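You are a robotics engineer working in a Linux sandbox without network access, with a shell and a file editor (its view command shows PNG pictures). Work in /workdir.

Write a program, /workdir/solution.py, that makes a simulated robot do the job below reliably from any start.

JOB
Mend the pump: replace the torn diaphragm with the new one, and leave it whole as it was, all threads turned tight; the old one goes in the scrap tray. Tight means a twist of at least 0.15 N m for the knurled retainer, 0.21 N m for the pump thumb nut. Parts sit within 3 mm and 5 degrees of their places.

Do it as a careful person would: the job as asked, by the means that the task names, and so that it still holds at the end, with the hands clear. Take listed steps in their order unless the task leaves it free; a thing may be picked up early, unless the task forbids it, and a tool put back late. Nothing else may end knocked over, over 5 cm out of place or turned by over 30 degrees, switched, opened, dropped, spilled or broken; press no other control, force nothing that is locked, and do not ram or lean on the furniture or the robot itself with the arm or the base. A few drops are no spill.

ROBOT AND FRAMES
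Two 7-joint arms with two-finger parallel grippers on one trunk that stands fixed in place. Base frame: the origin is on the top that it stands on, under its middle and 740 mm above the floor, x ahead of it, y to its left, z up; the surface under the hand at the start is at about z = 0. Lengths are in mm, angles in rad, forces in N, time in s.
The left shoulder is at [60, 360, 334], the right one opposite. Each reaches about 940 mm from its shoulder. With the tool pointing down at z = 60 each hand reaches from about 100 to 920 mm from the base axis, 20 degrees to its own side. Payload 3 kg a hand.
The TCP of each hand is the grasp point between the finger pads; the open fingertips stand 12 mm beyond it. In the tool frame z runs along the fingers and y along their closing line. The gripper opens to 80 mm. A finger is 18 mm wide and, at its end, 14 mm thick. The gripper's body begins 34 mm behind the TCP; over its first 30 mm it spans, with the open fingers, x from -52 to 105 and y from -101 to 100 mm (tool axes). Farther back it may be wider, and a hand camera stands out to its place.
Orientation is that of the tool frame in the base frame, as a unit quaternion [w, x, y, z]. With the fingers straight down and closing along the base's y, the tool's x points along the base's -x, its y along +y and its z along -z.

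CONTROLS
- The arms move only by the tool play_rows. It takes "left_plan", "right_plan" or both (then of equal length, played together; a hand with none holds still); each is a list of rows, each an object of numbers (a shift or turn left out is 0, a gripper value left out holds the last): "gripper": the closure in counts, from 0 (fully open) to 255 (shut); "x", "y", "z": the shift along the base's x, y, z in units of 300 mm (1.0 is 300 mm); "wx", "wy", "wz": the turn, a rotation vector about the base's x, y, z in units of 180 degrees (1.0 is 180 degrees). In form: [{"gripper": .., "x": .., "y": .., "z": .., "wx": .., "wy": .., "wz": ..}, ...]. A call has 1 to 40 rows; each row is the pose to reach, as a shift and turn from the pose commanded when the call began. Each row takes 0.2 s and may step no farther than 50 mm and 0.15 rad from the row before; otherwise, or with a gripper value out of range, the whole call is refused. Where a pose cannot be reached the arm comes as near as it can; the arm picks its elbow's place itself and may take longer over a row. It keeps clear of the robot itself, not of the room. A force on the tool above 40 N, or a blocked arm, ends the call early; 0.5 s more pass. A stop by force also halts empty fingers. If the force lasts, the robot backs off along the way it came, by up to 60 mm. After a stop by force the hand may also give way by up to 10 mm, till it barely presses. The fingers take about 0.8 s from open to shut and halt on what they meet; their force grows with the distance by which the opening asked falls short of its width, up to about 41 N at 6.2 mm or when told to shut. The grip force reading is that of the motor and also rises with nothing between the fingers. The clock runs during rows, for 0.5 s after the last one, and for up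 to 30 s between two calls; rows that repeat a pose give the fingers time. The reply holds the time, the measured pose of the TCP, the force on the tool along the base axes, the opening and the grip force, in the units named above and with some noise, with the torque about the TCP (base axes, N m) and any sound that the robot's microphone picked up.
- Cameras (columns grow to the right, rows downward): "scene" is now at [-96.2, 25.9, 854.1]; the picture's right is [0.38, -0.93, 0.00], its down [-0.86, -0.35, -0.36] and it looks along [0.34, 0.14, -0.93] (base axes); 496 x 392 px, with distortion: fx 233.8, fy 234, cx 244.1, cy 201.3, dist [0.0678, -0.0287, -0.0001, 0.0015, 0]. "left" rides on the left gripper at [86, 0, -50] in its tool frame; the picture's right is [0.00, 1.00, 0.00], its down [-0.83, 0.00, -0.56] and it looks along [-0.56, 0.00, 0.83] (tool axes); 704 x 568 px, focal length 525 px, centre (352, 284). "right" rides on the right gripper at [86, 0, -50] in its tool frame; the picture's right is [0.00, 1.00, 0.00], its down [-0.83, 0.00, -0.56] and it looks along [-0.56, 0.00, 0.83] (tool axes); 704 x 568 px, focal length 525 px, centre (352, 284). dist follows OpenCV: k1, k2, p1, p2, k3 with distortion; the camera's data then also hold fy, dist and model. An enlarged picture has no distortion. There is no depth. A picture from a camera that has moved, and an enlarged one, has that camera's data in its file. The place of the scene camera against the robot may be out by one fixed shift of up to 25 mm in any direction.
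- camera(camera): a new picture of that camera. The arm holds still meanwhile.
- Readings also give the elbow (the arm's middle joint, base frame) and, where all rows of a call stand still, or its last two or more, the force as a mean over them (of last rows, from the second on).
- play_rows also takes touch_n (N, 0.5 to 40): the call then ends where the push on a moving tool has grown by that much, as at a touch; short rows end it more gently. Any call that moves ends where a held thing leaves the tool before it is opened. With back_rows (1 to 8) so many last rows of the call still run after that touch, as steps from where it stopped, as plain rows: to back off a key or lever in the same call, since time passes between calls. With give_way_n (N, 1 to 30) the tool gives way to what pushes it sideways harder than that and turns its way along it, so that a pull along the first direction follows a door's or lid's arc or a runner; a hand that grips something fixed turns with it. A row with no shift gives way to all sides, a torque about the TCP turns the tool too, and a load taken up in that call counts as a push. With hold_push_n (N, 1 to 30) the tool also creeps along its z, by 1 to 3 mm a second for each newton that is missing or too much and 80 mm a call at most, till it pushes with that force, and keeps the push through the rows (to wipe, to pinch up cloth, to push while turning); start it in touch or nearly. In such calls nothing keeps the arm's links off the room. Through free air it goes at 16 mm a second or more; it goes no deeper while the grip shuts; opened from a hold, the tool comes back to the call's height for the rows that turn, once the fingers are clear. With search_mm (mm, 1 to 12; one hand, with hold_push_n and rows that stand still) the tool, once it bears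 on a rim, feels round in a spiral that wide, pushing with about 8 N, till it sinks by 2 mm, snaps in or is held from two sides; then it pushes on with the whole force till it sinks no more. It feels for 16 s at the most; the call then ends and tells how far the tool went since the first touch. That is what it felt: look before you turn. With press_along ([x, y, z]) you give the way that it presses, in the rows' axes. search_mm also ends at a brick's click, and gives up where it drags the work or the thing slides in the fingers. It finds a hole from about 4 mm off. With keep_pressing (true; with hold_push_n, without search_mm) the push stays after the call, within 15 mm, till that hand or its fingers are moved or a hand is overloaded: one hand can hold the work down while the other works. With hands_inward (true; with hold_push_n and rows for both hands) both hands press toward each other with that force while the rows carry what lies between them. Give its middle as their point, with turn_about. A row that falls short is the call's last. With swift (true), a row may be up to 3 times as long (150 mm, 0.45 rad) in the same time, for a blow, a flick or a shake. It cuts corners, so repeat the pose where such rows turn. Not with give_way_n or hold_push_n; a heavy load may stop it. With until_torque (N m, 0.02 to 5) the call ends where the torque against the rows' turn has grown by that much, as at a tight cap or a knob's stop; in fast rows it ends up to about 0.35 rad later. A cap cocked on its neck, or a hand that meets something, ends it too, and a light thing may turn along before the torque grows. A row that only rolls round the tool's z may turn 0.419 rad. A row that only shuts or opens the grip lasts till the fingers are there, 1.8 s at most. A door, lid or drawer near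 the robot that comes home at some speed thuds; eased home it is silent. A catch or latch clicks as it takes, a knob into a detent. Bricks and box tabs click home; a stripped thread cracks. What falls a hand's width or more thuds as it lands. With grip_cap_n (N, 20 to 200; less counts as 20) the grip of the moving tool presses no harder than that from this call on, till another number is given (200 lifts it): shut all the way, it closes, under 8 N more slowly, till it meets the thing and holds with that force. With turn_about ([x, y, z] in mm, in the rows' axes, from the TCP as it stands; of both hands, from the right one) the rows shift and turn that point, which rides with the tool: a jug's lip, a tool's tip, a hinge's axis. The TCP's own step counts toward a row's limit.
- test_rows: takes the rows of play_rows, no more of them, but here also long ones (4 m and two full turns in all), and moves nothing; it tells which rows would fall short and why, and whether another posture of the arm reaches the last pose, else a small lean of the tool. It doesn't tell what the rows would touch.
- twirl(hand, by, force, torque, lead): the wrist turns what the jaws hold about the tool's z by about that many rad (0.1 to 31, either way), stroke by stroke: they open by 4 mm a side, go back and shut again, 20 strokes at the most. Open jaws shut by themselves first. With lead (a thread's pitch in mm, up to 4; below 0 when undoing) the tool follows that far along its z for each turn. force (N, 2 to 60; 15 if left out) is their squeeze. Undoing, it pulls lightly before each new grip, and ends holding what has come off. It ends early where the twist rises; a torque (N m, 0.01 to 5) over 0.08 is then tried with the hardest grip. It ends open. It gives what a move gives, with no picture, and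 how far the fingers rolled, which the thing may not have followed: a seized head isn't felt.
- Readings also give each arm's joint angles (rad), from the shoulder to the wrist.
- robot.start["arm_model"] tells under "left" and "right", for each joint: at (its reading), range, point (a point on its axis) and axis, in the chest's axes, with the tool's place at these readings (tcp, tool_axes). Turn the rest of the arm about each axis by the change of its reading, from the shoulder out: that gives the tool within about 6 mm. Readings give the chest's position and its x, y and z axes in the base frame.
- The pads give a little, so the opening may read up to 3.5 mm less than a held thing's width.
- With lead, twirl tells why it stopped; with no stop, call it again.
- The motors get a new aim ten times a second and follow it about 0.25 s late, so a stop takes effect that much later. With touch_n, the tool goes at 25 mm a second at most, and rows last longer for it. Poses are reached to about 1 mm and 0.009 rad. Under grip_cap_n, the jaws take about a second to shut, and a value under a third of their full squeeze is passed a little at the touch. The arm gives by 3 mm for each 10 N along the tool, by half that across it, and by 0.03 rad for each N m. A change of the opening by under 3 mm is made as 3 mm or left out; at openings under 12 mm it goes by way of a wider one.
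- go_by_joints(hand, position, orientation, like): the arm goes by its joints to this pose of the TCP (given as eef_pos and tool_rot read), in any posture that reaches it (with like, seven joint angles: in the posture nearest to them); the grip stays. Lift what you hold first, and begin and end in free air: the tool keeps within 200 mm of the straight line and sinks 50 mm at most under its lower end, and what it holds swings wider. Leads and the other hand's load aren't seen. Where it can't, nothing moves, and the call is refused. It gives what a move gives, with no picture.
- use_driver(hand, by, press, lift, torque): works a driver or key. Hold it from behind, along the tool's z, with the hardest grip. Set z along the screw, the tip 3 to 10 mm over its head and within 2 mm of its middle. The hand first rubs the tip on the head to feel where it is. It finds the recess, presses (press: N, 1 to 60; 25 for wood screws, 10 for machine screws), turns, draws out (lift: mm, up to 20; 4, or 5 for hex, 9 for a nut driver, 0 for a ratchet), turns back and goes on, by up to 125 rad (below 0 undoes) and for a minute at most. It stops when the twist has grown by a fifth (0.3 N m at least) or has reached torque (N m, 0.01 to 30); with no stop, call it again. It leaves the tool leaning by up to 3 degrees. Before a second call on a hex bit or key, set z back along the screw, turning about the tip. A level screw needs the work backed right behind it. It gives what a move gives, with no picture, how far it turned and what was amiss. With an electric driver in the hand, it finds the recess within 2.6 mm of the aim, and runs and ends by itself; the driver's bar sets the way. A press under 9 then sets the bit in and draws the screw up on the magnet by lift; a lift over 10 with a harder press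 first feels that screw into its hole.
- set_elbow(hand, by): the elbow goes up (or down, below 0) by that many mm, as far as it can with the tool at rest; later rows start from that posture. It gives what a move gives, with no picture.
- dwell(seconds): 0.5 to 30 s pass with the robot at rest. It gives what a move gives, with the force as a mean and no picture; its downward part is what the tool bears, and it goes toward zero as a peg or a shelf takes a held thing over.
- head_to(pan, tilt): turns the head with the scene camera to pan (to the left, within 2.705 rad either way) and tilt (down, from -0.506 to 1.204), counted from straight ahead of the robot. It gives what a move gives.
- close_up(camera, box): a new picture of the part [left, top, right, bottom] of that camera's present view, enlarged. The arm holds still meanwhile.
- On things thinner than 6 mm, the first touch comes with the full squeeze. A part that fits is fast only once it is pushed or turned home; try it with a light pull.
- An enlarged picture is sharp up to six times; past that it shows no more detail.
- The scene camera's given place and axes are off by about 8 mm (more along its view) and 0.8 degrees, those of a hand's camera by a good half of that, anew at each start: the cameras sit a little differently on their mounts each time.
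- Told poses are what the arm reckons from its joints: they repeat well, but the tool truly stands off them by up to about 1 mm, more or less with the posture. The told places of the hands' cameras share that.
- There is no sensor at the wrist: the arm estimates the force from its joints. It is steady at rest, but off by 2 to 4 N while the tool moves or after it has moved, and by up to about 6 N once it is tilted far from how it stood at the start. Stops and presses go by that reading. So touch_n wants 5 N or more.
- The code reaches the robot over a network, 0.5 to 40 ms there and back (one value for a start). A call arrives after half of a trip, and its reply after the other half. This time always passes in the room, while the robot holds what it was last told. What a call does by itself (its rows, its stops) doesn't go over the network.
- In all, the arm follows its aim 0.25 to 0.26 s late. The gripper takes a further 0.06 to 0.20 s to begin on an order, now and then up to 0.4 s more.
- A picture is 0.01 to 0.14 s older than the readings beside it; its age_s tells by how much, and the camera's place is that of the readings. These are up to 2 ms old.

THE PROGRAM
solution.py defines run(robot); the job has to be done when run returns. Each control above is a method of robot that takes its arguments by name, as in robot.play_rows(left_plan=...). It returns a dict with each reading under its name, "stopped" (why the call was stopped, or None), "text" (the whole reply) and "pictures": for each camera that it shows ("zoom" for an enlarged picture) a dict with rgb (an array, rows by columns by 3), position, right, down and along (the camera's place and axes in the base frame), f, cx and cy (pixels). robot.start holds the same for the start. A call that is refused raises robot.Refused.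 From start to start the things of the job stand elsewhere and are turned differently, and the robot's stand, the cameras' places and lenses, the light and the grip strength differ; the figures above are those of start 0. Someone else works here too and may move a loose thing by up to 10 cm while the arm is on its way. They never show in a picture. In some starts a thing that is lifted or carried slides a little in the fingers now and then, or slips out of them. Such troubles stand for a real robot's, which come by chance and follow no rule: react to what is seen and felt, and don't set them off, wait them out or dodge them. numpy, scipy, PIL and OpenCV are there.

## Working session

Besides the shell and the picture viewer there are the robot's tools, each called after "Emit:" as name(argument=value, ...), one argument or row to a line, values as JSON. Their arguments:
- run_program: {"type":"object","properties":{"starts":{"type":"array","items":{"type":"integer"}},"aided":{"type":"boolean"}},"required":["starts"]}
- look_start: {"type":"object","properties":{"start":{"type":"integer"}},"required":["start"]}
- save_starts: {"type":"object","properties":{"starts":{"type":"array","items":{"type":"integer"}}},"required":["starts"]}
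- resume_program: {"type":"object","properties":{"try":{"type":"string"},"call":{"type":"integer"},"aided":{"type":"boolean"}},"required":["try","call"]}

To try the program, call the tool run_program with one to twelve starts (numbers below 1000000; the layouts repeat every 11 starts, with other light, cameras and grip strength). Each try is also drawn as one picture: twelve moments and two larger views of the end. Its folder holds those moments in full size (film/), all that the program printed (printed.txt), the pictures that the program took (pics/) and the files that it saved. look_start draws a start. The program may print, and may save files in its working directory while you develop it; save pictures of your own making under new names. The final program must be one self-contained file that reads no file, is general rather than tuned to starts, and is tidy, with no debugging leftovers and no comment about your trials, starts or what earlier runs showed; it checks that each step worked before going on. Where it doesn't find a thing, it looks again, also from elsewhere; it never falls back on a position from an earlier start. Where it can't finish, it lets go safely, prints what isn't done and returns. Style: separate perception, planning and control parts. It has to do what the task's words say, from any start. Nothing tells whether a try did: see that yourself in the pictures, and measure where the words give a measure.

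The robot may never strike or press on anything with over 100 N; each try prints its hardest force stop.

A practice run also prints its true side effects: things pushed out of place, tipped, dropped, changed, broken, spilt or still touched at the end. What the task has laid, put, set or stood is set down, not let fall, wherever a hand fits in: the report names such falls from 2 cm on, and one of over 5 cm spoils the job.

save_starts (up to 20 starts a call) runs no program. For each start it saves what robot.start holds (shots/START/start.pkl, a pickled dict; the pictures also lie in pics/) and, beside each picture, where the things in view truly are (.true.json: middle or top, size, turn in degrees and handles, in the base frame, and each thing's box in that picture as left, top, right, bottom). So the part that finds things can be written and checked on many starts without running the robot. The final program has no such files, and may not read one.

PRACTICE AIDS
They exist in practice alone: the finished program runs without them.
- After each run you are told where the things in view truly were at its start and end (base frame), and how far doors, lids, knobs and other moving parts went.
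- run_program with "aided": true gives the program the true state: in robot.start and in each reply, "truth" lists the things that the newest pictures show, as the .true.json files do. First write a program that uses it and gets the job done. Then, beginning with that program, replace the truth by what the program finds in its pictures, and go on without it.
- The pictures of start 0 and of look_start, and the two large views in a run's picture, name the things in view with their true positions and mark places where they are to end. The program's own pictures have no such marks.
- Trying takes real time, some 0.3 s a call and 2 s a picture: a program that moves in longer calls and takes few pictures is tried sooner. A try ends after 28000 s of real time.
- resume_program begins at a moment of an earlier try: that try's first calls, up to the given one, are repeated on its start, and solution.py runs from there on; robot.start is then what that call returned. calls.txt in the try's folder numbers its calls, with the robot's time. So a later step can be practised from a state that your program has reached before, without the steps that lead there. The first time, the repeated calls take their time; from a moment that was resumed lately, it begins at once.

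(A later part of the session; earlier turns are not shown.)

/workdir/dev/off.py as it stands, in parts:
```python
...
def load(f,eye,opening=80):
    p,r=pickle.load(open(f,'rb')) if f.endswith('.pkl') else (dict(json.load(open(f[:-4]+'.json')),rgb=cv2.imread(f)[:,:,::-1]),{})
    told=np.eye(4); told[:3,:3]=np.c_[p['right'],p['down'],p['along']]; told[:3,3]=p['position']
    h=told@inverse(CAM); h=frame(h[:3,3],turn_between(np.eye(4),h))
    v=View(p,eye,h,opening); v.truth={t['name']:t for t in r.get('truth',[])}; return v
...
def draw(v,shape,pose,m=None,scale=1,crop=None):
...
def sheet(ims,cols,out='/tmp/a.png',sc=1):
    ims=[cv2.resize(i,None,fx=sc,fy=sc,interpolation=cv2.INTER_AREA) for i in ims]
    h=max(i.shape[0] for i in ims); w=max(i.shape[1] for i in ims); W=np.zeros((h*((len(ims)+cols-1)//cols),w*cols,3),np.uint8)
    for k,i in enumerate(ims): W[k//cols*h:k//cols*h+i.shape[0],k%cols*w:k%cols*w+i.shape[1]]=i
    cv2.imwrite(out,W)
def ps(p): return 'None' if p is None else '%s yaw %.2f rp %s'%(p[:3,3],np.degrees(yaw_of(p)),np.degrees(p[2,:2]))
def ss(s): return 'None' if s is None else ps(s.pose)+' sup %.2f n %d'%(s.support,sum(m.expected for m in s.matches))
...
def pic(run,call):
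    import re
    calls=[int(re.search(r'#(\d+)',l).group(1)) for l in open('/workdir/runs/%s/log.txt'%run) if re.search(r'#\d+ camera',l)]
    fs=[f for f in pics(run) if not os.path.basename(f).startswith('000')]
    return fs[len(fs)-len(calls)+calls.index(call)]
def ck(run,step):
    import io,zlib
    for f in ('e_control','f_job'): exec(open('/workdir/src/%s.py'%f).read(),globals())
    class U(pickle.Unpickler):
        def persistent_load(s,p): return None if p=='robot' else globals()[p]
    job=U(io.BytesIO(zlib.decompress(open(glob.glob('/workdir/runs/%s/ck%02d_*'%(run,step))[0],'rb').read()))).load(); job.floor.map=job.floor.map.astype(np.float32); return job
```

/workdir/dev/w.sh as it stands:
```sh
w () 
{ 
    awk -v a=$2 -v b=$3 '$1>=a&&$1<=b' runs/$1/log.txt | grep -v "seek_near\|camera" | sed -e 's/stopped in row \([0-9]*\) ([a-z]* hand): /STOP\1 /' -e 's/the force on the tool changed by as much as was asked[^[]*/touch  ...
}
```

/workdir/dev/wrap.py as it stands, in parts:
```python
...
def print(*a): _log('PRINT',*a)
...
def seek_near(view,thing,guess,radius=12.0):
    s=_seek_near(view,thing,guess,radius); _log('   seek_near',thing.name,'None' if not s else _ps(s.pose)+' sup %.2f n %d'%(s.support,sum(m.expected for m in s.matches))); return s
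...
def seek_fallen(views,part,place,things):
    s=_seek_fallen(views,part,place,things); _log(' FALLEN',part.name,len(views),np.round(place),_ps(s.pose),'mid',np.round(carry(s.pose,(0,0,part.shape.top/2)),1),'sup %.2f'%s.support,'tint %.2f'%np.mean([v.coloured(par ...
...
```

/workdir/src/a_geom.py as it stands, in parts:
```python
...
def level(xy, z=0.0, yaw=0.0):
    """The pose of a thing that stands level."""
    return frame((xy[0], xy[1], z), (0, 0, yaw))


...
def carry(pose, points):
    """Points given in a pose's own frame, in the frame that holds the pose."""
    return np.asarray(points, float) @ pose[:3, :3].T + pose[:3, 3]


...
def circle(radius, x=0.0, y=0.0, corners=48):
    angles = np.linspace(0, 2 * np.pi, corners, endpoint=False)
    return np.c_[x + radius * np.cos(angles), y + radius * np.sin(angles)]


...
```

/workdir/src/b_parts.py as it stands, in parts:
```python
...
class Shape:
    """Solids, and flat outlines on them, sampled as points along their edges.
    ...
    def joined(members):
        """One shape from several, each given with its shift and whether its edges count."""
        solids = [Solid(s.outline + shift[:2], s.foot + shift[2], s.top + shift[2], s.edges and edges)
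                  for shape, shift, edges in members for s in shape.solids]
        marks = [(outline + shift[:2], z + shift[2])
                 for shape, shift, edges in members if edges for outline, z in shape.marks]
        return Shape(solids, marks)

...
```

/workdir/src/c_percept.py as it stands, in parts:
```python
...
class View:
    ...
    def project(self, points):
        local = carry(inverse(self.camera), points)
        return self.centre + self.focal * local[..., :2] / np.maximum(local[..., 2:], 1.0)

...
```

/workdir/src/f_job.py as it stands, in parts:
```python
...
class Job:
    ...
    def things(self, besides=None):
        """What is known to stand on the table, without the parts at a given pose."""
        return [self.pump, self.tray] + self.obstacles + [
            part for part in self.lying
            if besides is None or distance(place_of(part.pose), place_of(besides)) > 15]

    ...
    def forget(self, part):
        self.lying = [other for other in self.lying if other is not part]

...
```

```bash
cd /workdir; for s in $(seq 64 75); do echo "== $s"; grep PRINT runs/031_start$s/log.txt | cut -c1-200 | head -24; done; cp -r src src_031; cp solution.py dev/solution_031.py
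```

```text
== 64
 1223.0 PRINT The pump is mended.
== 65
 1272.0 PRINT The pump is mended.
== 66
 1318.0 PRINT The pump is mended.
== 67
  949.5 PRINT Trouble: the fingers shut to 20 mm, not 28 mm.
 1565.1 PRINT Trouble: the fingers met something on their way down.
 2104.0 PRINT Traceback (most recent call last):
== 68
 1271.2 PRINT The pump is mended.
== 69
 1284.4 PRINT The pump is mended.
== 70
  988.7 PRINT Trouble: the pump head does not go on.
 1092.3 PRINT Trouble: the pump head does not go on.
 1194.3 PRINT Trouble: the pump head does not go on.
 1607.2 PRINT The pump is mended.
== 71
 1271.7 PRINT The pump is mended.
== 72
  812.3 PRINT Trouble: the chamber plate slipped out of the fingers.
 1336.8 PRINT The pump is mended.
== 73
 1282.6 PRINT The pump is mended.
== 74
  309.3 PRINT Trouble: the valve plate slipped out of the fingers.
  369.4 PRINT Trouble: the valve plate had to be shoved into the open.
  416.6 PRINT Trouble: the fingers met something on their way down.
  458.1 PRINT Trouble: the fingers met something on their way down.
  508.4 PRINT Trouble: the fingers met something on their way down.
  563.5 PRINT Trouble: the fingers met something on their way down.
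 1339.8 PRINT Trouble: the thumb nut is not as expected.
 1397.0 PRINT Trouble: the fingers met something on their way down.
 1453.8 PRINT Trouble: the thumb nut is held askew.
 1702.6 PRINT The pump is mended.
== 75
 1247.9 PRINT The pump is mended.
```

```bash
cd /workdir; . dev/w.sh; w 031_start67 925 1010 190 70
```

```text
 926.8 #452 r 11 [216.9 102.4 169.7] y-56.3 t0.2 F [0.0 -1.3 -2.4] w 49.8 [0.721 0.103 0.517 2.431 -0.086 0.625 -0.853]
 926.8 hold [0.3 0.0 -13.8] y-0.0 t0.2 -> [217.1 102.1 155.9] y-56.3 t0.3 
 927.8 #454 r 2 [216.7 102.0 167.9] y-56.3 t0.2 F [0.2 -1.8 -0.9] w 49.8 
 929.9 #455 r 8 t [216.5 101.8 151.9] y-56.3 t0.2 F [0.3 0.3 -3.1] w 49.8 
 929.9 push_home pump head
 930.8 #456 r 2 [216.6 101.9 152.1] y-56.3 t0.2 F [0.3 0.3 -3.0] w 49.8 
 934.7 #457 r 16 t [217.1 102.0 125.3] y-56.5 t0.0 F [-0.8 -0.5 -2.6] w 49.8 STOP16 touch 
 935.5 #458 r 1 [217.1 102.1 125.2] y-56.5 t0.1 F [-1.4 -1.5 2.2] w 49.8 
 935.5 hold [0.2 0.4 -13.9] y-0.0 t0.2 -> [217.6 102.2 111.3] y-56.5 t0.1 
 936.7 #460 r 2 [217.1 102.0 125.1] y-56.5 t0.1 F [-1.0 -0.4 -0.1] w 63.8 
 936.7 inspect pump head
 938.2 #461 r 5 [216.8 101.6 205.3] y-56.5 t0.1 F [-0.2 -0.9 0.0] w 63.8 
 938.2 expect pump [217.6 102.0 0.0] y-56.6 t0.0 
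 938.2 STEP 16 fit the thumb nut cpu 32
 938.2 pick_up thumb nut
 939.4 #463 set_ r 0 [216.7 101.7 205.1] y-56.5 t0.1 F [-0.3 -1.0 0.0] w 63.8 ['right hand out of reach approached as far as the arm can: row 1'] [0.703 0.012 0.541 2.421 -0.01 0.707 -0.908]
 942.8 #465 r 14 [367.6 -168.5 94.9] y-72.3 t0.2 F [-0.9 0.5 -0.3] w 63.8 [0.386 0.021 0.168 2.841 -0.019 0.279 -1.307]
 943.7 #466 r 1 [367.6 -168.5 94.9] y-72.8 t0.1 F [-0.7 0.8 -0.4] w 41.8 
 943.7 expect thumb nut [367.8 -168.4 0.0] y-72.8 t0.0 
 945.1 #468 r 4 [368.2 -168.8 44.6] y-72.8 t0.1 F [-2.7 -1.5 -0.4] w 41.8 
 948.6 #469 r 15 t [368.5 -168.2 14.7] y-72.8 t0.1 F [-0.4 -0.2 1.0] w 41.8 
 949.5 #470 r 1 [368.5 -168.2 14.7] y-72.8 t0.1 F [-0.4 -0.2 1.1] w 19.8 
 949.5 PRINT Trouble: the fingers shut to 20 mm not 28 mm.
 949.5 recover thumb nut
 950.7 #471 r 2 [368.5 -168.2 14.7] y-72.8 t0.1 F [-0.4 -0.2 1.0] w 41.8 
 953.8 #472 r 13 [367.9 -168.4 185.3] y-72.8 t0.1 F [-1.2 -1.0 -1.0] w 41.8 [0.379 -0.298 0.197 2.827 0.098 0.611 -1.382]
 953.8 review_pump thumb nut
 955.2 #473 r 2 [368.0 -168.4 185.2] y-72.8 t0.1 F [-1.2 -1.1 -1.0] w 63.8 
 959.0 #475 r 16 [193.5 139.1 225.7] y29.7 t0.2 F [-0.4 0.3 0.1] w 63.8 [0.86 0.056 0.449 2.304 -0.03 0.787 -2.328]
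 959.8 #476 set_ r 0 [193.5 139.0 225.8] y29.5 t0.2 F [-0.5 0.3 0.1] w 63.8 ['right hand out of reach approached as far as the arm can: row 1'] [0.86 0.056 0.449 2.306 -0.03 0.787 -2.328]
 965.9 #480 r 21 [212.9 -25.5 309.8] y-105.7 t22.0 F [-2.0 0.2 0.4] w 63.8 [0.607 -0.429 0.354 2.522 0.466 1.304 -0.571]
 969.1 #481 r 13 [224.5 -116.2 355.8] y-179.8 t34.3 F [-3.3 -3.2 1.6] w 63.8 [0.333 -0.565 0.325 2.512 0.482 1.702 0.494]
 969.1 find scrap tray [181.5 -116.2 0.0] y-12.8 t0.0 [-2. -0.7 -1. ]
 969.1 locate thumb nut
 971.6 #484 r 9 [410.9 -168.7 354.8] y-179.8 t34.0 F [-1.8 0.2 3.2] w 63.8 
 971.6 HINT [277.8 -153.4 0.0] y-72.8 t0.0 0.73
 974.8 #487 r 12 [308.7 -123.7 216.5] y-136.3 t34.0 F [-1.9 -2.4 2.0] w 63.8 [0.375 -0.079 0.384 2.443 0.023 1.365 -0.026]
 975.7 #488 set_ r 0 [308.8 -123.8 216.6] y-136.3 t34.0 F [-2.0 -2.3 2.1] w 63.8 ['right hand out of reach approached as far as the arm can: row 1'] [0.375 -0.079 0.384 2.443 0.023 1.365 -0.
 980.5 #492 r 17 [229.1 -123.7 212.9] y149.1 t5.7 F [-0.6 -0.6 -0.1] w 63.8 [0.468 -0.705 0.527 2.978 0.564 0.899 1.042]
 981.8 #493 set_ r 0 [229.1 -123.7 212.8] y149.1 t5.7 F [-0.7 1.5 0.9] w 63.8 ['right hand out of reach approached as far as the arm can: row 1'] [0.789 -0.644 0.148 3.0 0.262 0.81 1.262]
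 985.2 #496 r 14 [236.1 -192.8 212.9] y-136.5 t5.8 F [-1.9 0.1 0.4] w 63.8 [0.119 -1.016 0.801 3.032 0.696 1.18 -0.525]
 986.0 #497 set_ r 0 [236.1 -192.8 212.8] y-136.6 t5.8 F [-1.9 0.1 0.5] w 63.8 ['right hand out of reach approached as far as the arm can: row 1'] [0.119 -1.016 0.801 3.032 0.696 1.18 -0.525
 986.0 FALLEN thumb nut 3 [ 278. -153.] [320.5 -119.1 3.9] y177.5 t51.0 mid [ 313.9 -118.8 9.2] sup 0.07 tint 0.84 []
 988.6 #499 set_ r 0 [236.1 -192.8 212.8] y-136.6 t5.8 F [-1.9 0.1 0.4] w 63.8 ['right hand out of reach approached as far as the arm can: row 1'] [0.119 -1.016 0.801 3.032 0.696 1.18 -0.525
 991.0 #501 r 8 [404.8 -145.5 216.8] y-147.8 t34.0 F [-2.7 -0.3 2.3] w 63.8 
 991.9 #502 set_ r 0 [404.4 -145.5 216.5] y-147.8 t34.1 F [-3.7 -1.3 2.2] w 63.8 ['right hand out of reach approached as far as the arm can: row 1'] [-0.559 0.229 1.145 2.225 -0.166 1.426 0.
 993.2 #504 set_ r 0 [404.4 -145.3 216.6] y-147.8 t34.0 F [-2.3 -2.4 2.8] w 63.8 ['right hand out of reach approached as far as the arm can: row 1'] [-0.243 0.14 0.813 2.229 -0.082 1.414 0.0
 997.2 #506 r 17 [325.9 -129.6 213.2] y137.5 t5.6 F [0.0 -0.1 0.1] w 63.8 [-0.072 -0.546 0.815 2.791 0.653 0.876 0.944]
 998.4 #507 set_ r 0 [325.9 -129.8 212.8] y137.5 t5.6 F [-0.5 0.2 0.8] w 63.8 ['right hand out of reach approached as far as the arm can: row 1'] [0.236 -0.442 0.487 2.813 0.429 0.785 1.107]
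 999.6 #509 set_ r 0 [325.8 -129.7 212.8] y137.6 t5.6 F [-1.2 -1.0 1.5] w 63.8 ['right hand out of reach approached as far as the arm can: row 1'] [0.511 -0.405 0.19 2.824 0.255 0.745 1.236]
 1002.4 #511 r 11 [377.9 -111.6 212.8] y80.3 t5.5 F [-1.6 -2.1 0.7] w 63.8 [0.044 -0.323 0.644 2.716 0.428 0.658 2.072]
 1003.3 #512 set_ r 0 [377.9 -111.6 212.8] y80.3 t5.5 F [-1.6 -2.1 0.8] w 63.8 ['right hand out of reach approached as far as the arm can: row 1'] [0.044 -0.323 0.642 2.716 0.428 0.658 2.072
 1003.3 FALLEN thumb nut 3 [ 368. -168.] [331.0 -126.5 28.6] y163.3 t82.9 mid [ 322.9 -124.1 29.6] sup 0.23 tint 0.58 []
 1005.5 #514 set_ r 0 [377.9 -111.6 212.7] y80.3 t5.5 F [-1.6 -2.1 0.8] w 63.8 ['right hand out of reach approached as far as the arm can: row 1'] [0.044 -0.323 0.642 2.716 0.428 0.658 2.072
```

```bash
cd /workdir; grep -E "FALLEN|HINT|PRINT|locate|STEP 1[67]|pick_up|shove" runs/031_start67/log.txt | awk '$1>940' | cut -c1-170 | head -70
```

```text
  949.5 PRINT Trouble: the fingers shut to 20 mm, not 28 mm.
  969.1 locate thumb nut
  971.6  HINT [277.8 -153.4 0.0] y-72.8 t0.0 0.73
  986.0  FALLEN thumb nut 3 [ 278. -153.] [320.5 -119.1 3.9] y177.5 t51.0 mid [ 313.9 -118.8    9.2] sup 0.07 tint 0.84 []
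 1003.3  FALLEN thumb nut 3 [ 368. -168.] [331.0 -126.5 28.6] y163.3 t82.9 mid [ 322.9 -124.1   29.6] sup 0.23 tint 0.58 []
 1027.3  FALLEN thumb nut 3 [ 312. -118.] [314.8 -124.3 2.1] y123.8 t37.4 mid [ 311.9 -120.1    8.8] sup -0.14 tint 0.98 []
 1045.8  FALLEN thumb nut 3 [ 185. -105.] [219.0 -70.2 48.2] y86.4 t86.3 mid [219.5 -61.7  48.8] sup 0.13 tint 0.05 []
 1052.8  HINT [515.3 -292.2 0.0] y-72.8 t0.0 0.37
 1078.1  FALLEN thumb nut 3 [ 515. -292.] [523.2 -337.2 35.6] y178.4 t90.9 mid [ 514.7 -337.    35.4] sup 0.31 tint 0.88 []
 1096.3  FALLEN thumb nut 3 [235.  -6.] [253.0 34.4 78.6] y-173.6 t67.7 mid [245.2  33.5  81.9] sup 0.24 tint 1.00 []
 1115.0  FALLEN thumb nut 3 [270.  23.] [247.3 25.6 72.6] y17.2 t75.4 mid [255.2  28.1  74.7] sup 0.22 tint 1.00 []
 1132.7  FALLEN thumb nut 3 [310.  43.] [284.7 77.7 22.1] y-175.7 t86.9 mid [276.3  77.   22.5] sup 0.19 tint 0.97 []
 1138.9  HINT [61.6 -274.7 0.0] y-72.8 t0.0 0.35
 1154.2  FALLEN thumb nut 3 [  62. -275.] [54.8 -266.5 18.0] y-77.8 t107.5 mid [  56.5 -274.4   15.5] sup 0.40 tint 0.95 []
 1176.5  FALLEN thumb nut 3 [182.  66.] [219.7 54.4 57.5] y-147.1 t75.6 mid [212.8  49.9  59.6] sup 0.25 tint 1.00 []
 1197.1  FALLEN thumb nut 3 [265. 121.] [267.8 102.6 86.9] y-146.7 t87.1 mid [260.7  98.   87.3] sup 0.58 tint 0.99 []
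 1212.7  FALLEN thumb nut 3 [218. 102.] [180.6 74.3 77.8] y19.6 t74.1 mid [188.3  77.   80.1] sup 0.43 tint 0.73 []
 1220.9  HINT [196.6 -307.2 0.0] y-72.8 t0.0 0.33
 1241.6  FALLEN thumb nut 3 [ 197. -307.] [228.8 -317.1 10.2] y179.5 t92.4 mid [ 220.3 -317.     9.8] sup 0.47 tint 1.00 []
 1269.1  FALLEN thumb nut 3 [176. 165.] [189.0 141.6 22.5] y123.6 t91.9 mid [184.3 148.7  22.3] sup 0.44 tint 1.00 []
 1279.7  HINT [435.3 4.1 0.0] y-72.8 t0.0 0.26
 1293.7  FALLEN thumb nut 3 [435.   4.] [430.9 51.7 9.4] y-170.4 t77.0 mid [422.7  50.3  11.3] sup 0.43 tint 1.00 []
 1300.6  HINT [186.6 -275.9 0.0] y-72.8 t0.0 0.36
 1319.0  FALLEN thumb nut 3 [ 187. -276.] [231.6 -321.7 13.8] y172.3 t76.7 mid [ 223.4 -320.6   15.7] sup 0.34 tint 1.00 []
 1324.5  HINT [225.3 -297.2 0.0] y-72.8 t0.0 0.26
 1337.8  FALLEN thumb nut 3 [ 225. -297.] [256.2 -295.0 10.8] y89.6 t88.1 mid [ 256.3 -286.5   11.1] sup 0.53 tint 0.97 []
 1345.0  HINT [415.3 47.8 0.0] y-72.8 t0.0 0.26
 1359.8  FALLEN thumb nut 3 [415.  48.] [427.9 67.0 9.7] y-170.1 t76.7 mid [419.7  65.6  11.7] sup 0.45 tint 1.00 []
 1364.2  HINT [677.8 121.6 0.0] y-72.8 t0.0 0.60
 1372.0  FALLEN thumb nut 2 [678. 122.] [713.9 166.3 28.9] y2.9 t57.2 mid [721.  166.6  33.5] sup 0.34 tint 1.00 []
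 1377.2  HINT [582.8 -290.9 0.0] y-72.8 t0.0 0.32
 1400.0  FALLEN thumb nut 3 [ 583. -291.] [546.1 -328.9 15.9] y160.2 t89.8 mid [ 538.1 -326.    16. ] sup 0.10 tint 0.00 []
 1406.4  HINT [621.6 -328.4 0.0] y-72.8 t0.0 0.27
 1425.5  FALLEN thumb nut 3 [ 622. -328.] [655.6 -366.3 43.3] y173.7 t117.4 mid [ 648.1 -365.4   39.4] sup -0.08 tint 0.00 []
 1437.3  HINT [176.6 -357.2 0.0] y-72.8 t0.0 0.18
 1462.6  FALLEN thumb nut 3 [ 177. -357.] [213.5 -386.5 15.7] y16.0 t88.6 mid [ 221.6 -384.2   15.9] sup 0.43 tint 1.00 []
 1468.6  HINT [540.3 9.1 0.0] y-72.8 t0.0 0.24
 1488.8  FALLEN thumb nut 3 [540.   9.] [497.1 20.9 18.1] y-95.1 t108.5 mid [496.4  12.8  15.4] sup 0.37 tint 1.00 []
 1496.1  HINT [160.3 -325.9 0.0] y-72.8 t0.0 0.22
 1511.8  FALLEN thumb nut 3 [ 160. -326.] [127.2 -319.0 10.6] y-155.7 t87.1 mid [ 119.4 -322.5   11. ] sup 0.27 tint 0.61 []
 1518.3  HINT [114.1 -312.2 0.0] y-72.8 t0.0 0.15
 1541.0  FALLEN thumb nut 3 [ 114. -312.] [70.1 -264.4 16.1] y-105.9 t91.5 mid [  67.7 -272.5   15.9] sup 0.46 tint 1.00 []
 1541.0 pick_up thumb nut
 1565.1 PRINT Trouble: the fingers met something on their way down.
 1586.7 locate thumb nut
 1590.4  HINT [276.5 -154.9 0.0] y-146.7 t0.0 0.88
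 1603.1  FALLEN thumb nut 3 [ 277. -155.] [286.1 -153.7 2.4] y-178.4 t31.9 mid [ 281.6 -153.9    9.6] sup 0.37 tint 0.98 []
 1628.4  FALLEN thumb nut 3 [268. 103.] [246.9 131.2 86.9] y-146.2 t88.6 mid [239.9 126.5  87.1] sup 0.48 tint 0.86 []
 1647.8  FALLEN thumb nut 3 [216. 101.] [248.5 100.2 124.5] y35.5 t85.7 mid [255.4 105.1 125.2] sup 0.43 tint 0.67 []
 1655.3  HINT [404.0 160.1 0.0] y-146.7 t0.0 0.26
 1677.3  FALLEN thumb nut 3 [404. 160.] [421.2 118.9 18.8] y-170.0 t110.3 mid [413.4 117.5  15.8] sup 0.50 tint 0.86 []
 1694.0  FALLEN thumb nut 3 [309.  43.] [286.1 76.3 28.1] y178.9 t87.2 mid [277.6  76.5  28.5] sup 0.12 tint 0.89 []
 1713.8  FALLEN thumb nut 3 [269.  22.] [265.1 29.0 95.3] y-124.5 t90.2 mid [260.3  22.   95.3] sup 0.22 tint 0.99 []
 1736.8  FALLEN thumb nut 3 [180.  65.] [219.0 54.4 57.7] y-146.9 t76.0 mid [212.1  49.9  59.8] sup 0.25 tint 1.00 []
 1743.7  HINT [421.5 50.1 0.0] y-146.7 t0.0 0.21
 1761.2  FALLEN thumb nut 3 [422.  50.] [428.0 67.4 8.6] y-170.1 t76.4 mid [419.9  65.9  10.6] sup 0.42 tint 1.00 []
 1792.7  FALLEN thumb nut 3 [175. 164.] [213.3 149.2 93.6] y38.1 t82.9 mid [219.9 154.4  94.7] sup 0.33 tint 0.67 []
 1812.3  FALLEN thumb nut 3 [234.  -7.] [253.3 35.0 80.1] y-170.3 t71.7 mid [245.3  33.6  82.8] sup 0.27 tint 0.98 []
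 1831.1  FALLEN thumb nut 3 [ 185. -105.] [225.7 -67.0 46.8] y74.5 t87.5 mid [228.  -58.8  47.1] sup 0.11 tint 0.07 []
 1836.8  HINT [52.8 277.6 0.0] y-146.7 t0.0 0.43
 1868.4  FALLEN thumb nut 3 [ 312. -118.] [305.6 -121.5 2.3] y31.1 t34.5 mid [ 309.8 -119.1    9.3] sup -0.19 tint 1.00 []
 1874.5  HINT [-3.5 38.9 0.0] y-146.7 t0.0 0.29
 1892.4  FALLEN thumb nut 3 [-3. 39.] [-23.6 33.4 18.5] y-110.9 t107.2 mid [-26.5  25.8  15.9] sup 0.38 tint 1.00 []
 1897.3  HINT [555.3 -7.4 0.0] y-146.7 t0.0 0.40
 1908.7  FALLEN thumb nut 3 [555.  -7.] [513.5 -16.3 40.2] y107.9 t57.1 mid [511.3  -9.5  44.8] sup 0.33 tint 1.00 []
 1915.5  HINT [407.8 126.4 0.0] y-146.7 t0.0 0.19
 1928.5  FALLEN thumb nut 3 [408. 126.] [412.2 94.6 -0.0] y18.9 t56.6 mid [418.9  96.9   4.7] sup 0.44 tint 1.00 []
 1932.3  HINT [36.5 -27.4 0.0] y-146.7 t0.0 0.26
 1947.7  FALLEN thumb nut 3 [ 37. -27.] [-6.8 -31.7 18.7] y92.5 t106.5 mid [ -7.1 -23.6  16.3] sup 0.51 tint 0.88 []
 1953.8  HINT [77.8 -53.6 0.0] y-146.7 t0.0 0.29
```

```bash
cd /workdir; cat dev/off.py; ls runs/031_start67/pics | sed -n '1,400p' | awk 'NR%2==0' | tr '\n' ' ' | cut -c1-1500; grep -n "camera" runs/031_start67/log.txt | awk '$2>940 && $2<1010'
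```

```text
import pickle, glob, sys, json, time, os
for f in ('a_geom','b_parts','c_percept','d_plan'):
    if os.path.exists('/workdir/src/%s.py'%f): exec(open('/workdir/src/%s.py'%f).read())
np.set_printoptions(suppress=True,precision=2,linewidth=200)
CAM=np.eye(4); CAM[:3,:3]=np.c_[[0,-1,0],[-0.8277,0,0.5611],[-0.5611,0,-0.8277]]; CAM[:3,3]=[86,0,50]
def load(f,eye,opening=80):
    p,r=pickle.load(open(f,'rb')) if f.endswith('.pkl') else (dict(json.load(open(f[:-4]+'.json')),rgb=cv2.imread(f)[:,:,::-1]),{})
    told=np.eye(4); told[:3,:3]=np.c_[p['right'],p['down'],p['along']]; told[:3,3]=p['position']
    h=told@inverse(CAM); h=frame(h[:3,3],turn_between(np.eye(4),h))
    v=View(p,eye,h,opening); v.truth={t['name']:t for t in r.get('truth',[])}; return v
def tp(t): return level(t['centre'],t['foot_top_z'][0],np.radians(t['yaw']))
def draw(v,shape,pose,m=None,scale=1,crop=None):
    im=np.ascontiguousarray(v.rgb[:,:,::-1]).astype(np.uint8); im[v.open==0]//=2
    im=cv2.resize(im,None,fx=scale,fy=scale,interpolation=cv2.INTER_CUBIC)
    px=v.project(carry(pose,shape.points[v.visible(shape,pose,shape.points)]))
    for p in px: cv2.circle(im,tuple(((p+.5)*scale*16-8).astype(int).tolist()),18,(0,0,255),-1,cv2.LINE_AA,4)
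    if m is not None and len(m.points):
        ok=np.abs(m.errors(pose))<max(1,.25*v.pixels_per_mm(carry(pose,(0,0,shape.top))))
        for p in v.project(carry(pose,m.points[ok])): cv2.circle(im,tuple(((p+.5)*scale*16-8).astype(int).tolist()),20,(0,255,0),-1,cv2.LINE_AA,4)
    return np.ascontiguousarray(im[::-1,::-1])
def sheet(ims,cols,out='/tmp/a.png',sc=1):
    ims=[cv2.resize(i,None,fx=sc,fy=sc,interpolation=cv2.INTER_AREA) for i in ims]
    h=max(i.shape[0] for i in ims); w=max(i.shape[1] for i in ims); W=np.zeros((h*((len(ims)+cols-1)//cols),w*cols,3),np.uint8)
    for k,i in enumerate(ims): W[k//cols*h:k//cols*h+i.shape[0],k%cols*w:k%cols*w+i.shape[1]]=i
    cv2.imwrite(out,W)
def ps(p): return 'None' if p is None else '%s yaw %.2f rp %s'%(p[:3,3],np.degrees(yaw_of(p)),np.degrees(p[2,:2]))
def ss(s): return 'None' if s is None else ps(s.pose)+' sup %.2f n %d'%(s.support,sum(m.expected for m in s.matches))
def kit():
    nuts=[make_nut(44),make_nut(-44)]; plates=make_plates(); ret=make_retainer(); torn=make_diaphragm('torn',BROWN,nuts[0]); new=make_diaphragm('new',GREY,nuts[0])
    return nuts,plates,ret,torn,new,Pump(nuts+plates+[ret,torn]),make_tray()
def pics(run):
    return sorted(glob.glob('/workdir/runs/%s/pics/*_right.png'%run)+glob.glob('/workdir/runs/%s/pics/*_left.png'%run),key=lambda f:int(os.path.basename(f).split('_')[0]))
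def pic(run,call):
    import re
    calls=[int(re.search(r'#(\d+)',l).group(1)) for l in open('/workdir/runs/%s/log.txt'%run) if re.search(r'#\d+ camera',l)]
    fs=[f for f in pics(run) if not os.path.basename(f).startswith('000')]
    return fs[len(fs)-len(calls)+calls.index(call)]
def ck(run,step):
    import io,zlib
    for f in ('e_control','f_job'): exec(open('/workdir/src/%s.py'%f).read(),globals())
    class U(pickle.Unpickler):
        def persistent_load(s,p): return None if p=='robot' else globals()[p]
    job=U(io.BytesIO(zlib.decompress(open(glob.glob('/workdir/runs/%s/ck%02d_*'%(run,step))[0],'rb').read()))).load(); job.floor.map=job.floor.map.astype(np.float32); return job
000_left.png 000_right.png 000_scene.png 005_right.png 009_right.png 012_right.png 035_right.png 041_right.png 047_right.png 055_right.png 094_right.png 1010_right.png 1014_right.png 1019_right.png 101_right.png 1048_right.png 1051_right.png 1065_right.png 1072_right.png 1076_right.png 1079_right.png 1083_right.png 1087_right.png 1091_right.png 1107_right.png 1110_right.png 1114_right.png 1119_right.png 1125_right.png 1130_right.png 1145_right.png 1152_right.png 1157_right.png 1162_right.png 1167_right.png 1172_right.png 1177_right.png 1182_right.png 1188_right.png 1193_right.png 1198_right.png 1204_right.png 1208_right.png 1212_right.png 1217_right.png 1224_right.png 1248_right.png 1261_right.png 1281_right.png 1285_right.png 1288_right.png 1292_right.png 1295_right.png 1299_right.png 1305_right.png 1310_right.png 1342_right.png 135_right.png 1384_right.png 1389_right.png 1393_right.png 1396_right.png 1400_right.png 1414_right.png 141_right.png 1426_right.png 1429_right.png 1432_right.png 1435_right.png 1439_right.png 1443_right.png 1454_right.png 1458_right.png 1461_right.png 1464_right.png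 1467_right.png 1471_right.png 1474_right.png 1478_right.png 1482_right.png 1486_right.png 1491_right.png 1494_right.png 1498_right.png 1504_right.png 1509_right.png 1513_right.png 1517_right.png 1522_right.png 1527_right.png 1532_right.png 153_right.png 1542_right.png 1546_right.png 1551_right.png 1556_right.png 1563_right.png 1566_right.png 1570_right.png 1575_right.png 1579_right.png 1
643:  943.7    #467 camera right
657:  959.8    #477 camera right
667:  969.1    #482 camera right
673:  971.6    #485 camera right
677:  975.7    #489 camera right
681:  981.8    #494 camera right
684:  986.0    #498 camera right
689:  991.9    #503 camera right
693:  998.4    #508 camera right
697: 1003.3    #513 camera right
```

```bash
cd /workdir; grep -E "FALLEN|HINT|PRINT|locate|STEP|pick_up|shove|took|park|expect" runs/031_start74/log.txt | awk '($1>290 && $1<640) || ($1>1320 && $1<1520)' | cut -c1-170 | head -90
```

```text
  293.5  expect head gasket [384.9 -50.2 20.0] y-89.6 t0.0  
  293.5 STEP 5 take off the valve plate cpu 25
  298.9  expect pump [229.2 122.6 0.0] y-82.4 t0.0  
  306.0  took [0.2 0.0 -13.4] y0.0 t0.0
  307.7 park valve plate
  309.3 PRINT Trouble: the valve plate slipped out of the fingers.
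  322.4 locate valve plate
  325.6  HINT [323.9 -38.8 0.0] y-83.3 t0.0 0.28
  342.6  FALLEN valve plate 3 [324. -39.] [324.8 -37.8 12.2] y-82.6 t9.1 mid [324.1 -37.9  16.7] sup 0.68 tint 0.96 []
  342.6 pick_up valve plate
  342.6 shove valve plate
  369.4 PRINT Trouble: the valve plate had to be shoved into the open.
  384.5 locate valve plate
  387.2  HINT [308.1 -134.6 0.0] y-100.4 t0.0 0.44
  398.8  FALLEN valve plate 3 [ 308. -135.] [309.9 -133.8 -0.4] y-100.4 t0.0 mid [ 309.9 -133.8    4.1] sup 0.73 tint 0.96 []
  398.8 pick_up valve plate
  416.6 PRINT Trouble: the fingers met something on their way down.
  427.1 locate valve plate
  429.5  HINT [309.9 -133.8 0.0] y-102.2 t0.0 0.45
  440.0  FALLEN valve plate 3 [ 310. -134.] [309.9 -133.8 -0.3] y-100.4 t0.0 mid [ 309.9 -133.8    4.2] sup 0.73 tint 0.96 []
  440.0 pick_up valve plate
  458.1 PRINT Trouble: the fingers met something on their way down.
  469.4 locate valve plate
  472.6  HINT [309.9 -133.8 0.0] y-102.2 t0.0 0.43
  490.3  FALLEN valve plate 3 [ 310. -134.] [309.8 -133.9 -0.1] y-100.5 t0.0 mid [ 309.8 -133.9    4.4] sup 0.70 tint 0.96 []
  490.3 pick_up valve plate
  508.4 PRINT Trouble: the fingers met something on their way down.
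  527.2 locate valve plate
  529.6  HINT [309.8 -133.9 0.0] y-102.2 t0.0 0.45
  543.5  FALLEN valve plate 3 [ 310. -134.] [309.8 -133.8 -0.3] y-100.5 t0.0 mid [ 309.8 -133.8    4.2] sup 0.71 tint 0.95 []
  543.5 pick_up valve plate
  563.5 PRINT Trouble: the fingers met something on their way down.
  574.1 locate valve plate
  576.5  HINT [309.8 -133.8 0.0] y-102.2 t0.0 0.44
  590.6  FALLEN valve plate 3 [ 310. -134.] [309.9 -133.9 -0.1] y-100.5 t0.0 mid [ 309.9 -133.9    4.4] sup 0.70 tint 0.95 []
  590.6 pick_up valve plate
  611.0  took [1.9 0.0 -14.2] y0.0 t12.1
  614.1 park valve plate
  629.3  expect valve plate [385.3 -52.4 24.0] y-89.6 t0.0  
  629.3 STEP 6 take off the chamber plate cpu 61
  635.0  expect pump [228.9 122.5 0.0] y-82.4 t0.0  
 1332.4  expect pump [225.0 121.6 -0.0] y-83.2 t0.0  
 1332.4 STEP 17 fit the thumb nut cpu 68
 1332.4 pick_up thumb nut
 1339.8 PRINT Trouble: the thumb nut is not as expected.
 1355.7 locate thumb nut
 1357.8  HINT [210.7 -119.5 0.0] y-90.2 t0.0 0.69
 1373.6  FALLEN thumb nut 3 [ 211. -119.] [210.6 -119.2 -0.5] y-90.2 t0.0 mid [ 210.6 -119.2    8. ] sup 0.69 tint 0.89 []
 1373.6 pick_up thumb nut
 1373.6 shove thumb nut
 1397.0 PRINT Trouble: the fingers met something on their way down.
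 1418.0 locate thumb nut
 1420.8  HINT [225.6 -119.2 0.0] y-90.2 t0.0 0.71
 1434.0  FALLEN thumb nut 3 [ 226. -119.] [225.4 -119.3 -0.5] y-90.2 t0.0 mid [ 225.4 -119.3    8. ] sup 0.65 tint 0.86 []
 1434.0 pick_up thumb nut
 1450.7  took [-10.4 0.0 -11.7] y0.0 t42.0
 1453.8 PRINT Trouble: the thumb nut is held askew.
 1453.8 park thumb nut
 1464.6  expect thumb nut [304.3 -110.9 0.0] y-179.8 t0.0  
 1475.7 pick_up thumb nut
 1484.5  expect thumb nut [304.1 -110.7 0.0] y-179.8 t0.0  
 1490.2  took [0.1 0.0 -15.2] y0.0 t0.0
```

```bash
cd /workdir; cat > /tmp/a1.py <<'E'
exec(open('dev/off.py').read())
run='031_start67'; job=ck(run,16); eye=job.right.eye
vs=[load(pic(run,c),eye,63.8) for c in (485,489,494,498)]
nut=job.nuts[1]
for p in job.lying: print(p.name,ps(p.pose))
P=level((279,-155),0,0)
for v in vs: print(ss(seek_near(v,nut,P)))
sheet([draw(v,nut.shape,P) for v in vs],2,sc=0.8)
job.forget(nut); things=job.things()
t=time.time(); s=seek_fallen(vs[1:],nut,np.array([278.,-153]),things); print(ss(s),time.time()-t)
E
python3 /tmp/a1.py
```

```text
Traceback (most recent call last):
  File "/tmp/a1.py", line 3, in <module>
    vs=[load(pic(run,c),eye,63.8) for c in (485,489,494,498)]
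             ~~~^^^^^^^
  File "<string>", line 35, in pic
FileNotFoundError: [Errno 2] No such file or directory: '/workdir/runs/<function run at 0x7fe30b2bede0>/log.txt'
```

View /tmp/a.png

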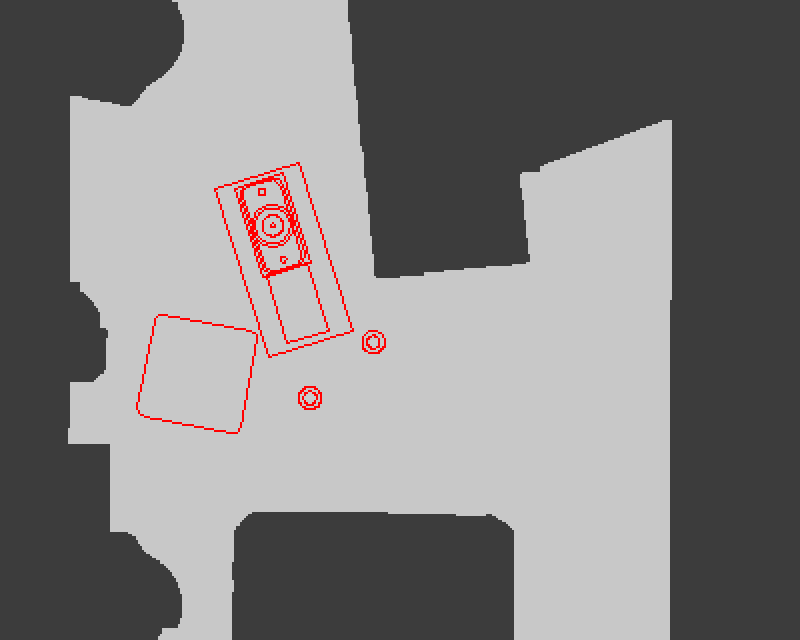

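```bash
cd /workdir; sed -i "s/run='031_start67'; job=ck(run,16)/R='031_start67'; job=ck(R,16)/; s/pic(run,c)/pic(R,c)/" /tmp/a1.py; python3 /tmp/a1.py
```

```text
thumb nut [ 311.66 -117.81    0.  ] yaw -90.00 rp [0. 0.]
thumb nut [ 367.82 -168.63    0.  ] yaw -72.75 rp [0. 0.]
torn diaphragm [ 185.47 -104.72    4.  ] yaw 0.00 rp [0. 0.]
[ 278.35 -153.46    0.  ] yaw 0.00 rp [0. 0.] sup 0.88 n 86
[ 278.88 -153.91    0.  ] yaw 0.00 rp [0. 0.] sup 0.69 n 64
[ 278.56 -153.96    0.  ] yaw 0.00 rp [0. 0.] sup 0.89 n 87
[ 278.95 -153.86    0.  ] yaw 0.00 rp [0. 0.] sup 0.94 n 87
[ 320.58 -118.98    3.84] yaw 178.17 rp [-44.6   0. ] sup 0.11 n 260 1.8908178806304932
```

View /tmp/a.png

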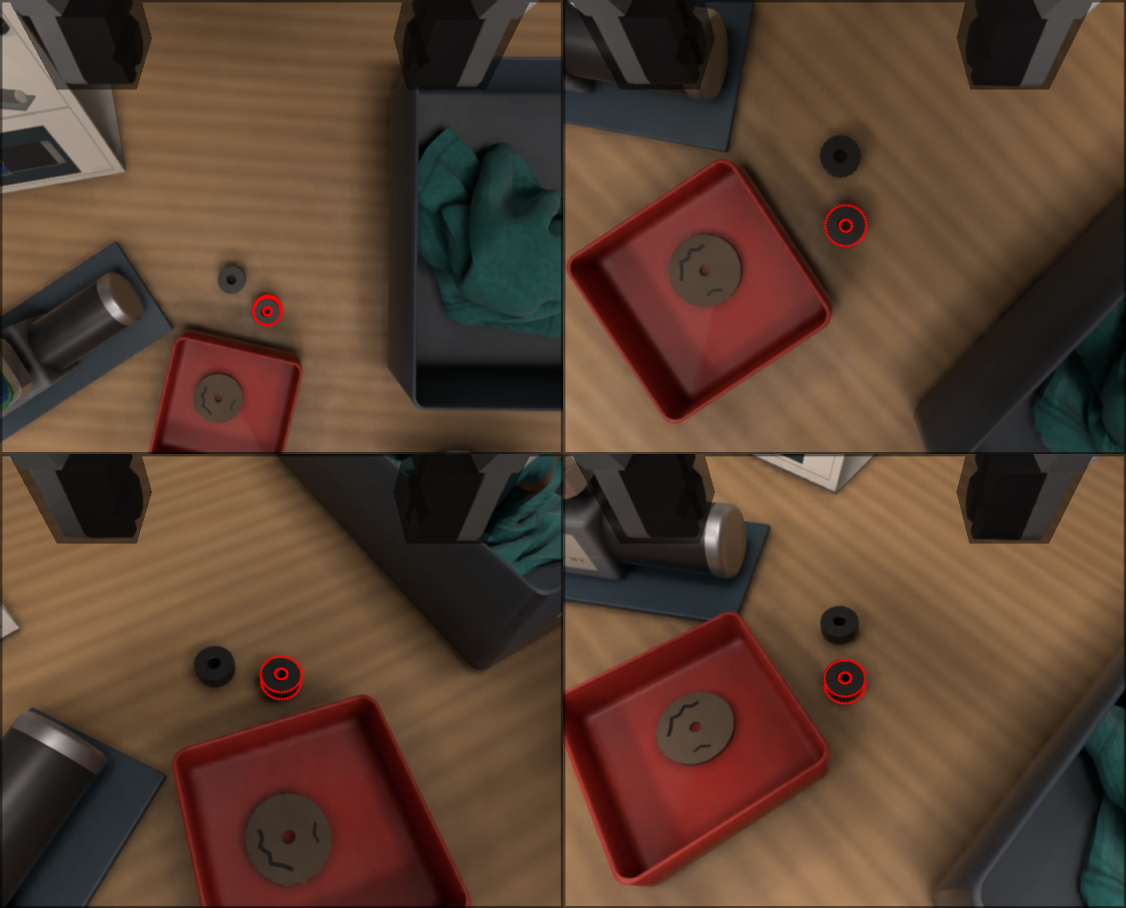

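```bash
cd /workdir; . dev/w.sh; w 031_start74 342 420 150 60 | grep -v set_; grep -n "camera" runs/031_start74/log.txt | awk '($2>320 && $2<445)||($2>1335&&$2<1440)' | awk '{printf "%s %s; ",$2,$3}'
```

```text
 342.6 FALLEN valve plate 3 [324. -39.] [324.8 -37.8 12.2] y-82.6 t9.1 mid [324.1 -37.9 16.7] sup 0.68 tint 0.96 []
 342.6 pick_up valve plate
 342.6 shove valve plate
 352.0 #172 r 12 [330.2 38.6 93.0] y-172.6 t11.5 F [1.9 -0.3 1.1] w 80.0 [0.628 0.316 0.305 2.36 0.084 0.625 0.724]
 353.7 #173 r 1 [330.2 38.6 92.9] y-172.6 t11.5 F [1.9 -0.2 1.0] w 0.0 
 354.6 #174 r 2 [330.2 38.6 92.9] y-172.6 t11.5 F [2.1 -0.4 1.1] w 0.0 
 363.1 #175 r 40 t [315.2 36.5 14.1] y-172.6 t11.5 F [3.1 1.3 -0.2] w 0.0 
 367.7 #176 r 20 t [327.7 -62.3 14.4] y-172.6 t11.5 F [-2.0 0.7 0.1] w 0.0 
 369.4 #177 r 6 [342.5 -55.5 92.4] y-172.6 t11.5 F [-0.2 -0.1 0.1] w 0.0 
 369.4 PRINT Trouble: the valve plate had to be shoved into the open.
 369.4 recover valve plate
 370.5 #178 r 2 [342.5 -55.4 92.3] y-172.6 t11.5 F [-0.2 0.0 0.0] w 22.1 
 372.6 #179 r 8 [342.9 -55.3 185.2] y-172.6 t11.5 F [0.5 1.1 0.0] w 22.1 
 372.6 review_pump valve plate
 373.9 #180 r 2 [342.9 -55.3 185.1] y-172.6 t11.5 F [0.3 1.1 -0.2] w 44.2 
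 377.7 #182 r 16 [228.7 122.3 191.0] y-82.5 t0.3 F [0.1 -0.5 0.6] w 44.2 [0.688 0.117 0.545 2.346 -0.089 0.698 -0.405]
 384.5 #187 r 20 [169.0 -141.1 355.6] y-179.8 t33.8 F [2.5 1.5 -1.2] w 44.2 [0.457 -0.77 0.253 2.658 0.499 1.747 0.552]
 384.5 find scrap tray [126.3 -141.5 0.0] y0.1 t0.0 [-0.7 7.7 5.4]
 384.5 locate valve plate
 387.2 #190 r 9 [381.7 -136.5 355.9] y179.9 t34.2 F [1.6 -0.2 0.6] w 44.2 
 387.2 HINT [308.1 -134.6 0.0] y-100.4 t0.0 0.44
 390.4 #193 r 12 [339.7 -105.4 216.4] y-137.7 t34.0 F [0.9 2.0 0.2] w 44.2 [0.443 0.023 0.293 2.327 -0.002 1.386 0.0]
 394.4 #196 r 17 [260.0 -103.9 212.2] y147.9 t6.0 F [-0.1 2.0 -1.2] w 44.2 [0.492 -0.531 0.429 2.89 0.443 0.808 1.107]
 398.8 #200 r 14 [265.9 -173.2 212.9] y-137.8 t5.7 F [0.8 0.2 0.4] w 44.2 [0.812 -0.637 -0.089 2.981 -0.068 0.895 0.049]
 398.8 FALLEN valve plate 3 [ 308. -135.] [309.9 -133.8 -0.4] y-100.4 t0.0 mid [ 309.9 -133.8 4.1] sup 0.73 tint 0.96 []
 398.8 pick_up valve plate
 406.4 #203 r 13 [310.0 -133.8 92.3] y-100.6 t0.2 F [-2.1 1.0 1.6] w 44.2 [0.993 -0.023 -0.264 2.916 -0.012 0.246 -0.646]
 407.3 #204 r 1 [310.0 -133.9 92.3] y-100.6 t0.1 F [-2.3 1.1 1.5] w 62.1 
 408.2 #205 r 2 [310.0 -133.9 92.3] y-100.6 t0.1 F [-2.2 1.0 1.4] w 62.1 
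 415.9 #206 r 40 t [309.9 -133.0 28.7] y-100.3 t0.6 F [-2.0 0.1 2.1] w 62.1 STOP36 touch 
 416.6 #207 r 1 [310.1 -132.8 28.7] y-100.2 t0.2 F [-3.1 0.5 6.0] w 61.8 
 416.6 PRINT Trouble: the fingers met something on their way down.
 416.6 recover valve plate
 419.5 #208 r 12 [309.8 -134.0 184.6] y-100.4 t0.3 F [-0.7 0.6 -0.1] w 62.1 [0.962 -0.387 -0.267 2.902 -0.166 0.621 -0.539]
 419.5 review_pump valve plate
322.4 #151; 325.6 #155; 330.7 #160; 335.6 #164; 342.6 #169; 378.5 #184; 384.5 #188; 387.2 #191; 390.4 #194; 395.5 #198; 398.8 #201; 421.9 #211; 427.1 #214; 429.5 #217; 432.7 #220; 436.7 #223; 440.0 #226; 1339.8 #685; 1347.8 #691; 1355.7 #695; 1357.8 #698; 1361.6 #701; 1366.3 #705; 1373.6 #711; 1408.3 #728; 1418.0 #734; 1420.8 #738; 1424.4 #741; 1428.3 #744; 1434.0 #748; 
```

```bash
cd /workdir; cat > /tmp/a2.py <<'E'
exec(open('dev/off.py').read())
R='031_start74'; job=ck(R,5); eye=job.right.eye
for p in job.lying: print(p.name,ps(p.pose))
ims=[]
for c in (155,160,191,194,698,738):
    v=load(pic(R,c),eye,44); 
    known=job.lying if c<600 else []
    sh=Shape.joined([(job.tray.shape,np.zeros(3),True)])
    im=draw(v,sh,job.tray.pose)
    for p in known:
        for q in v.project(carry(p.pose,p.shape.points[p.shape.points[:,2]==p.shape.top])): cv2.circle(im,(703-int(q[0]),567-int(q[1])),1,(0,255,255),-1)
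    ims.append(im)
sheet(ims,3,sc=0.72)
E
python3 /tmp/a2.py
```

```text
thumb nut [280.69 -90.74   0.  ] yaw -90.16 rp [0. 0.]
thumb nut [ 344.37 -162.02    0.  ] yaw -89.84 rp [0. 0.]
pump head [384.6  -49.94   0.  ] yaw -89.80 rp [0. 0.]
head gasket [384.93 -50.17  20.  ] yaw -89.61 rp [0. 0.]
```

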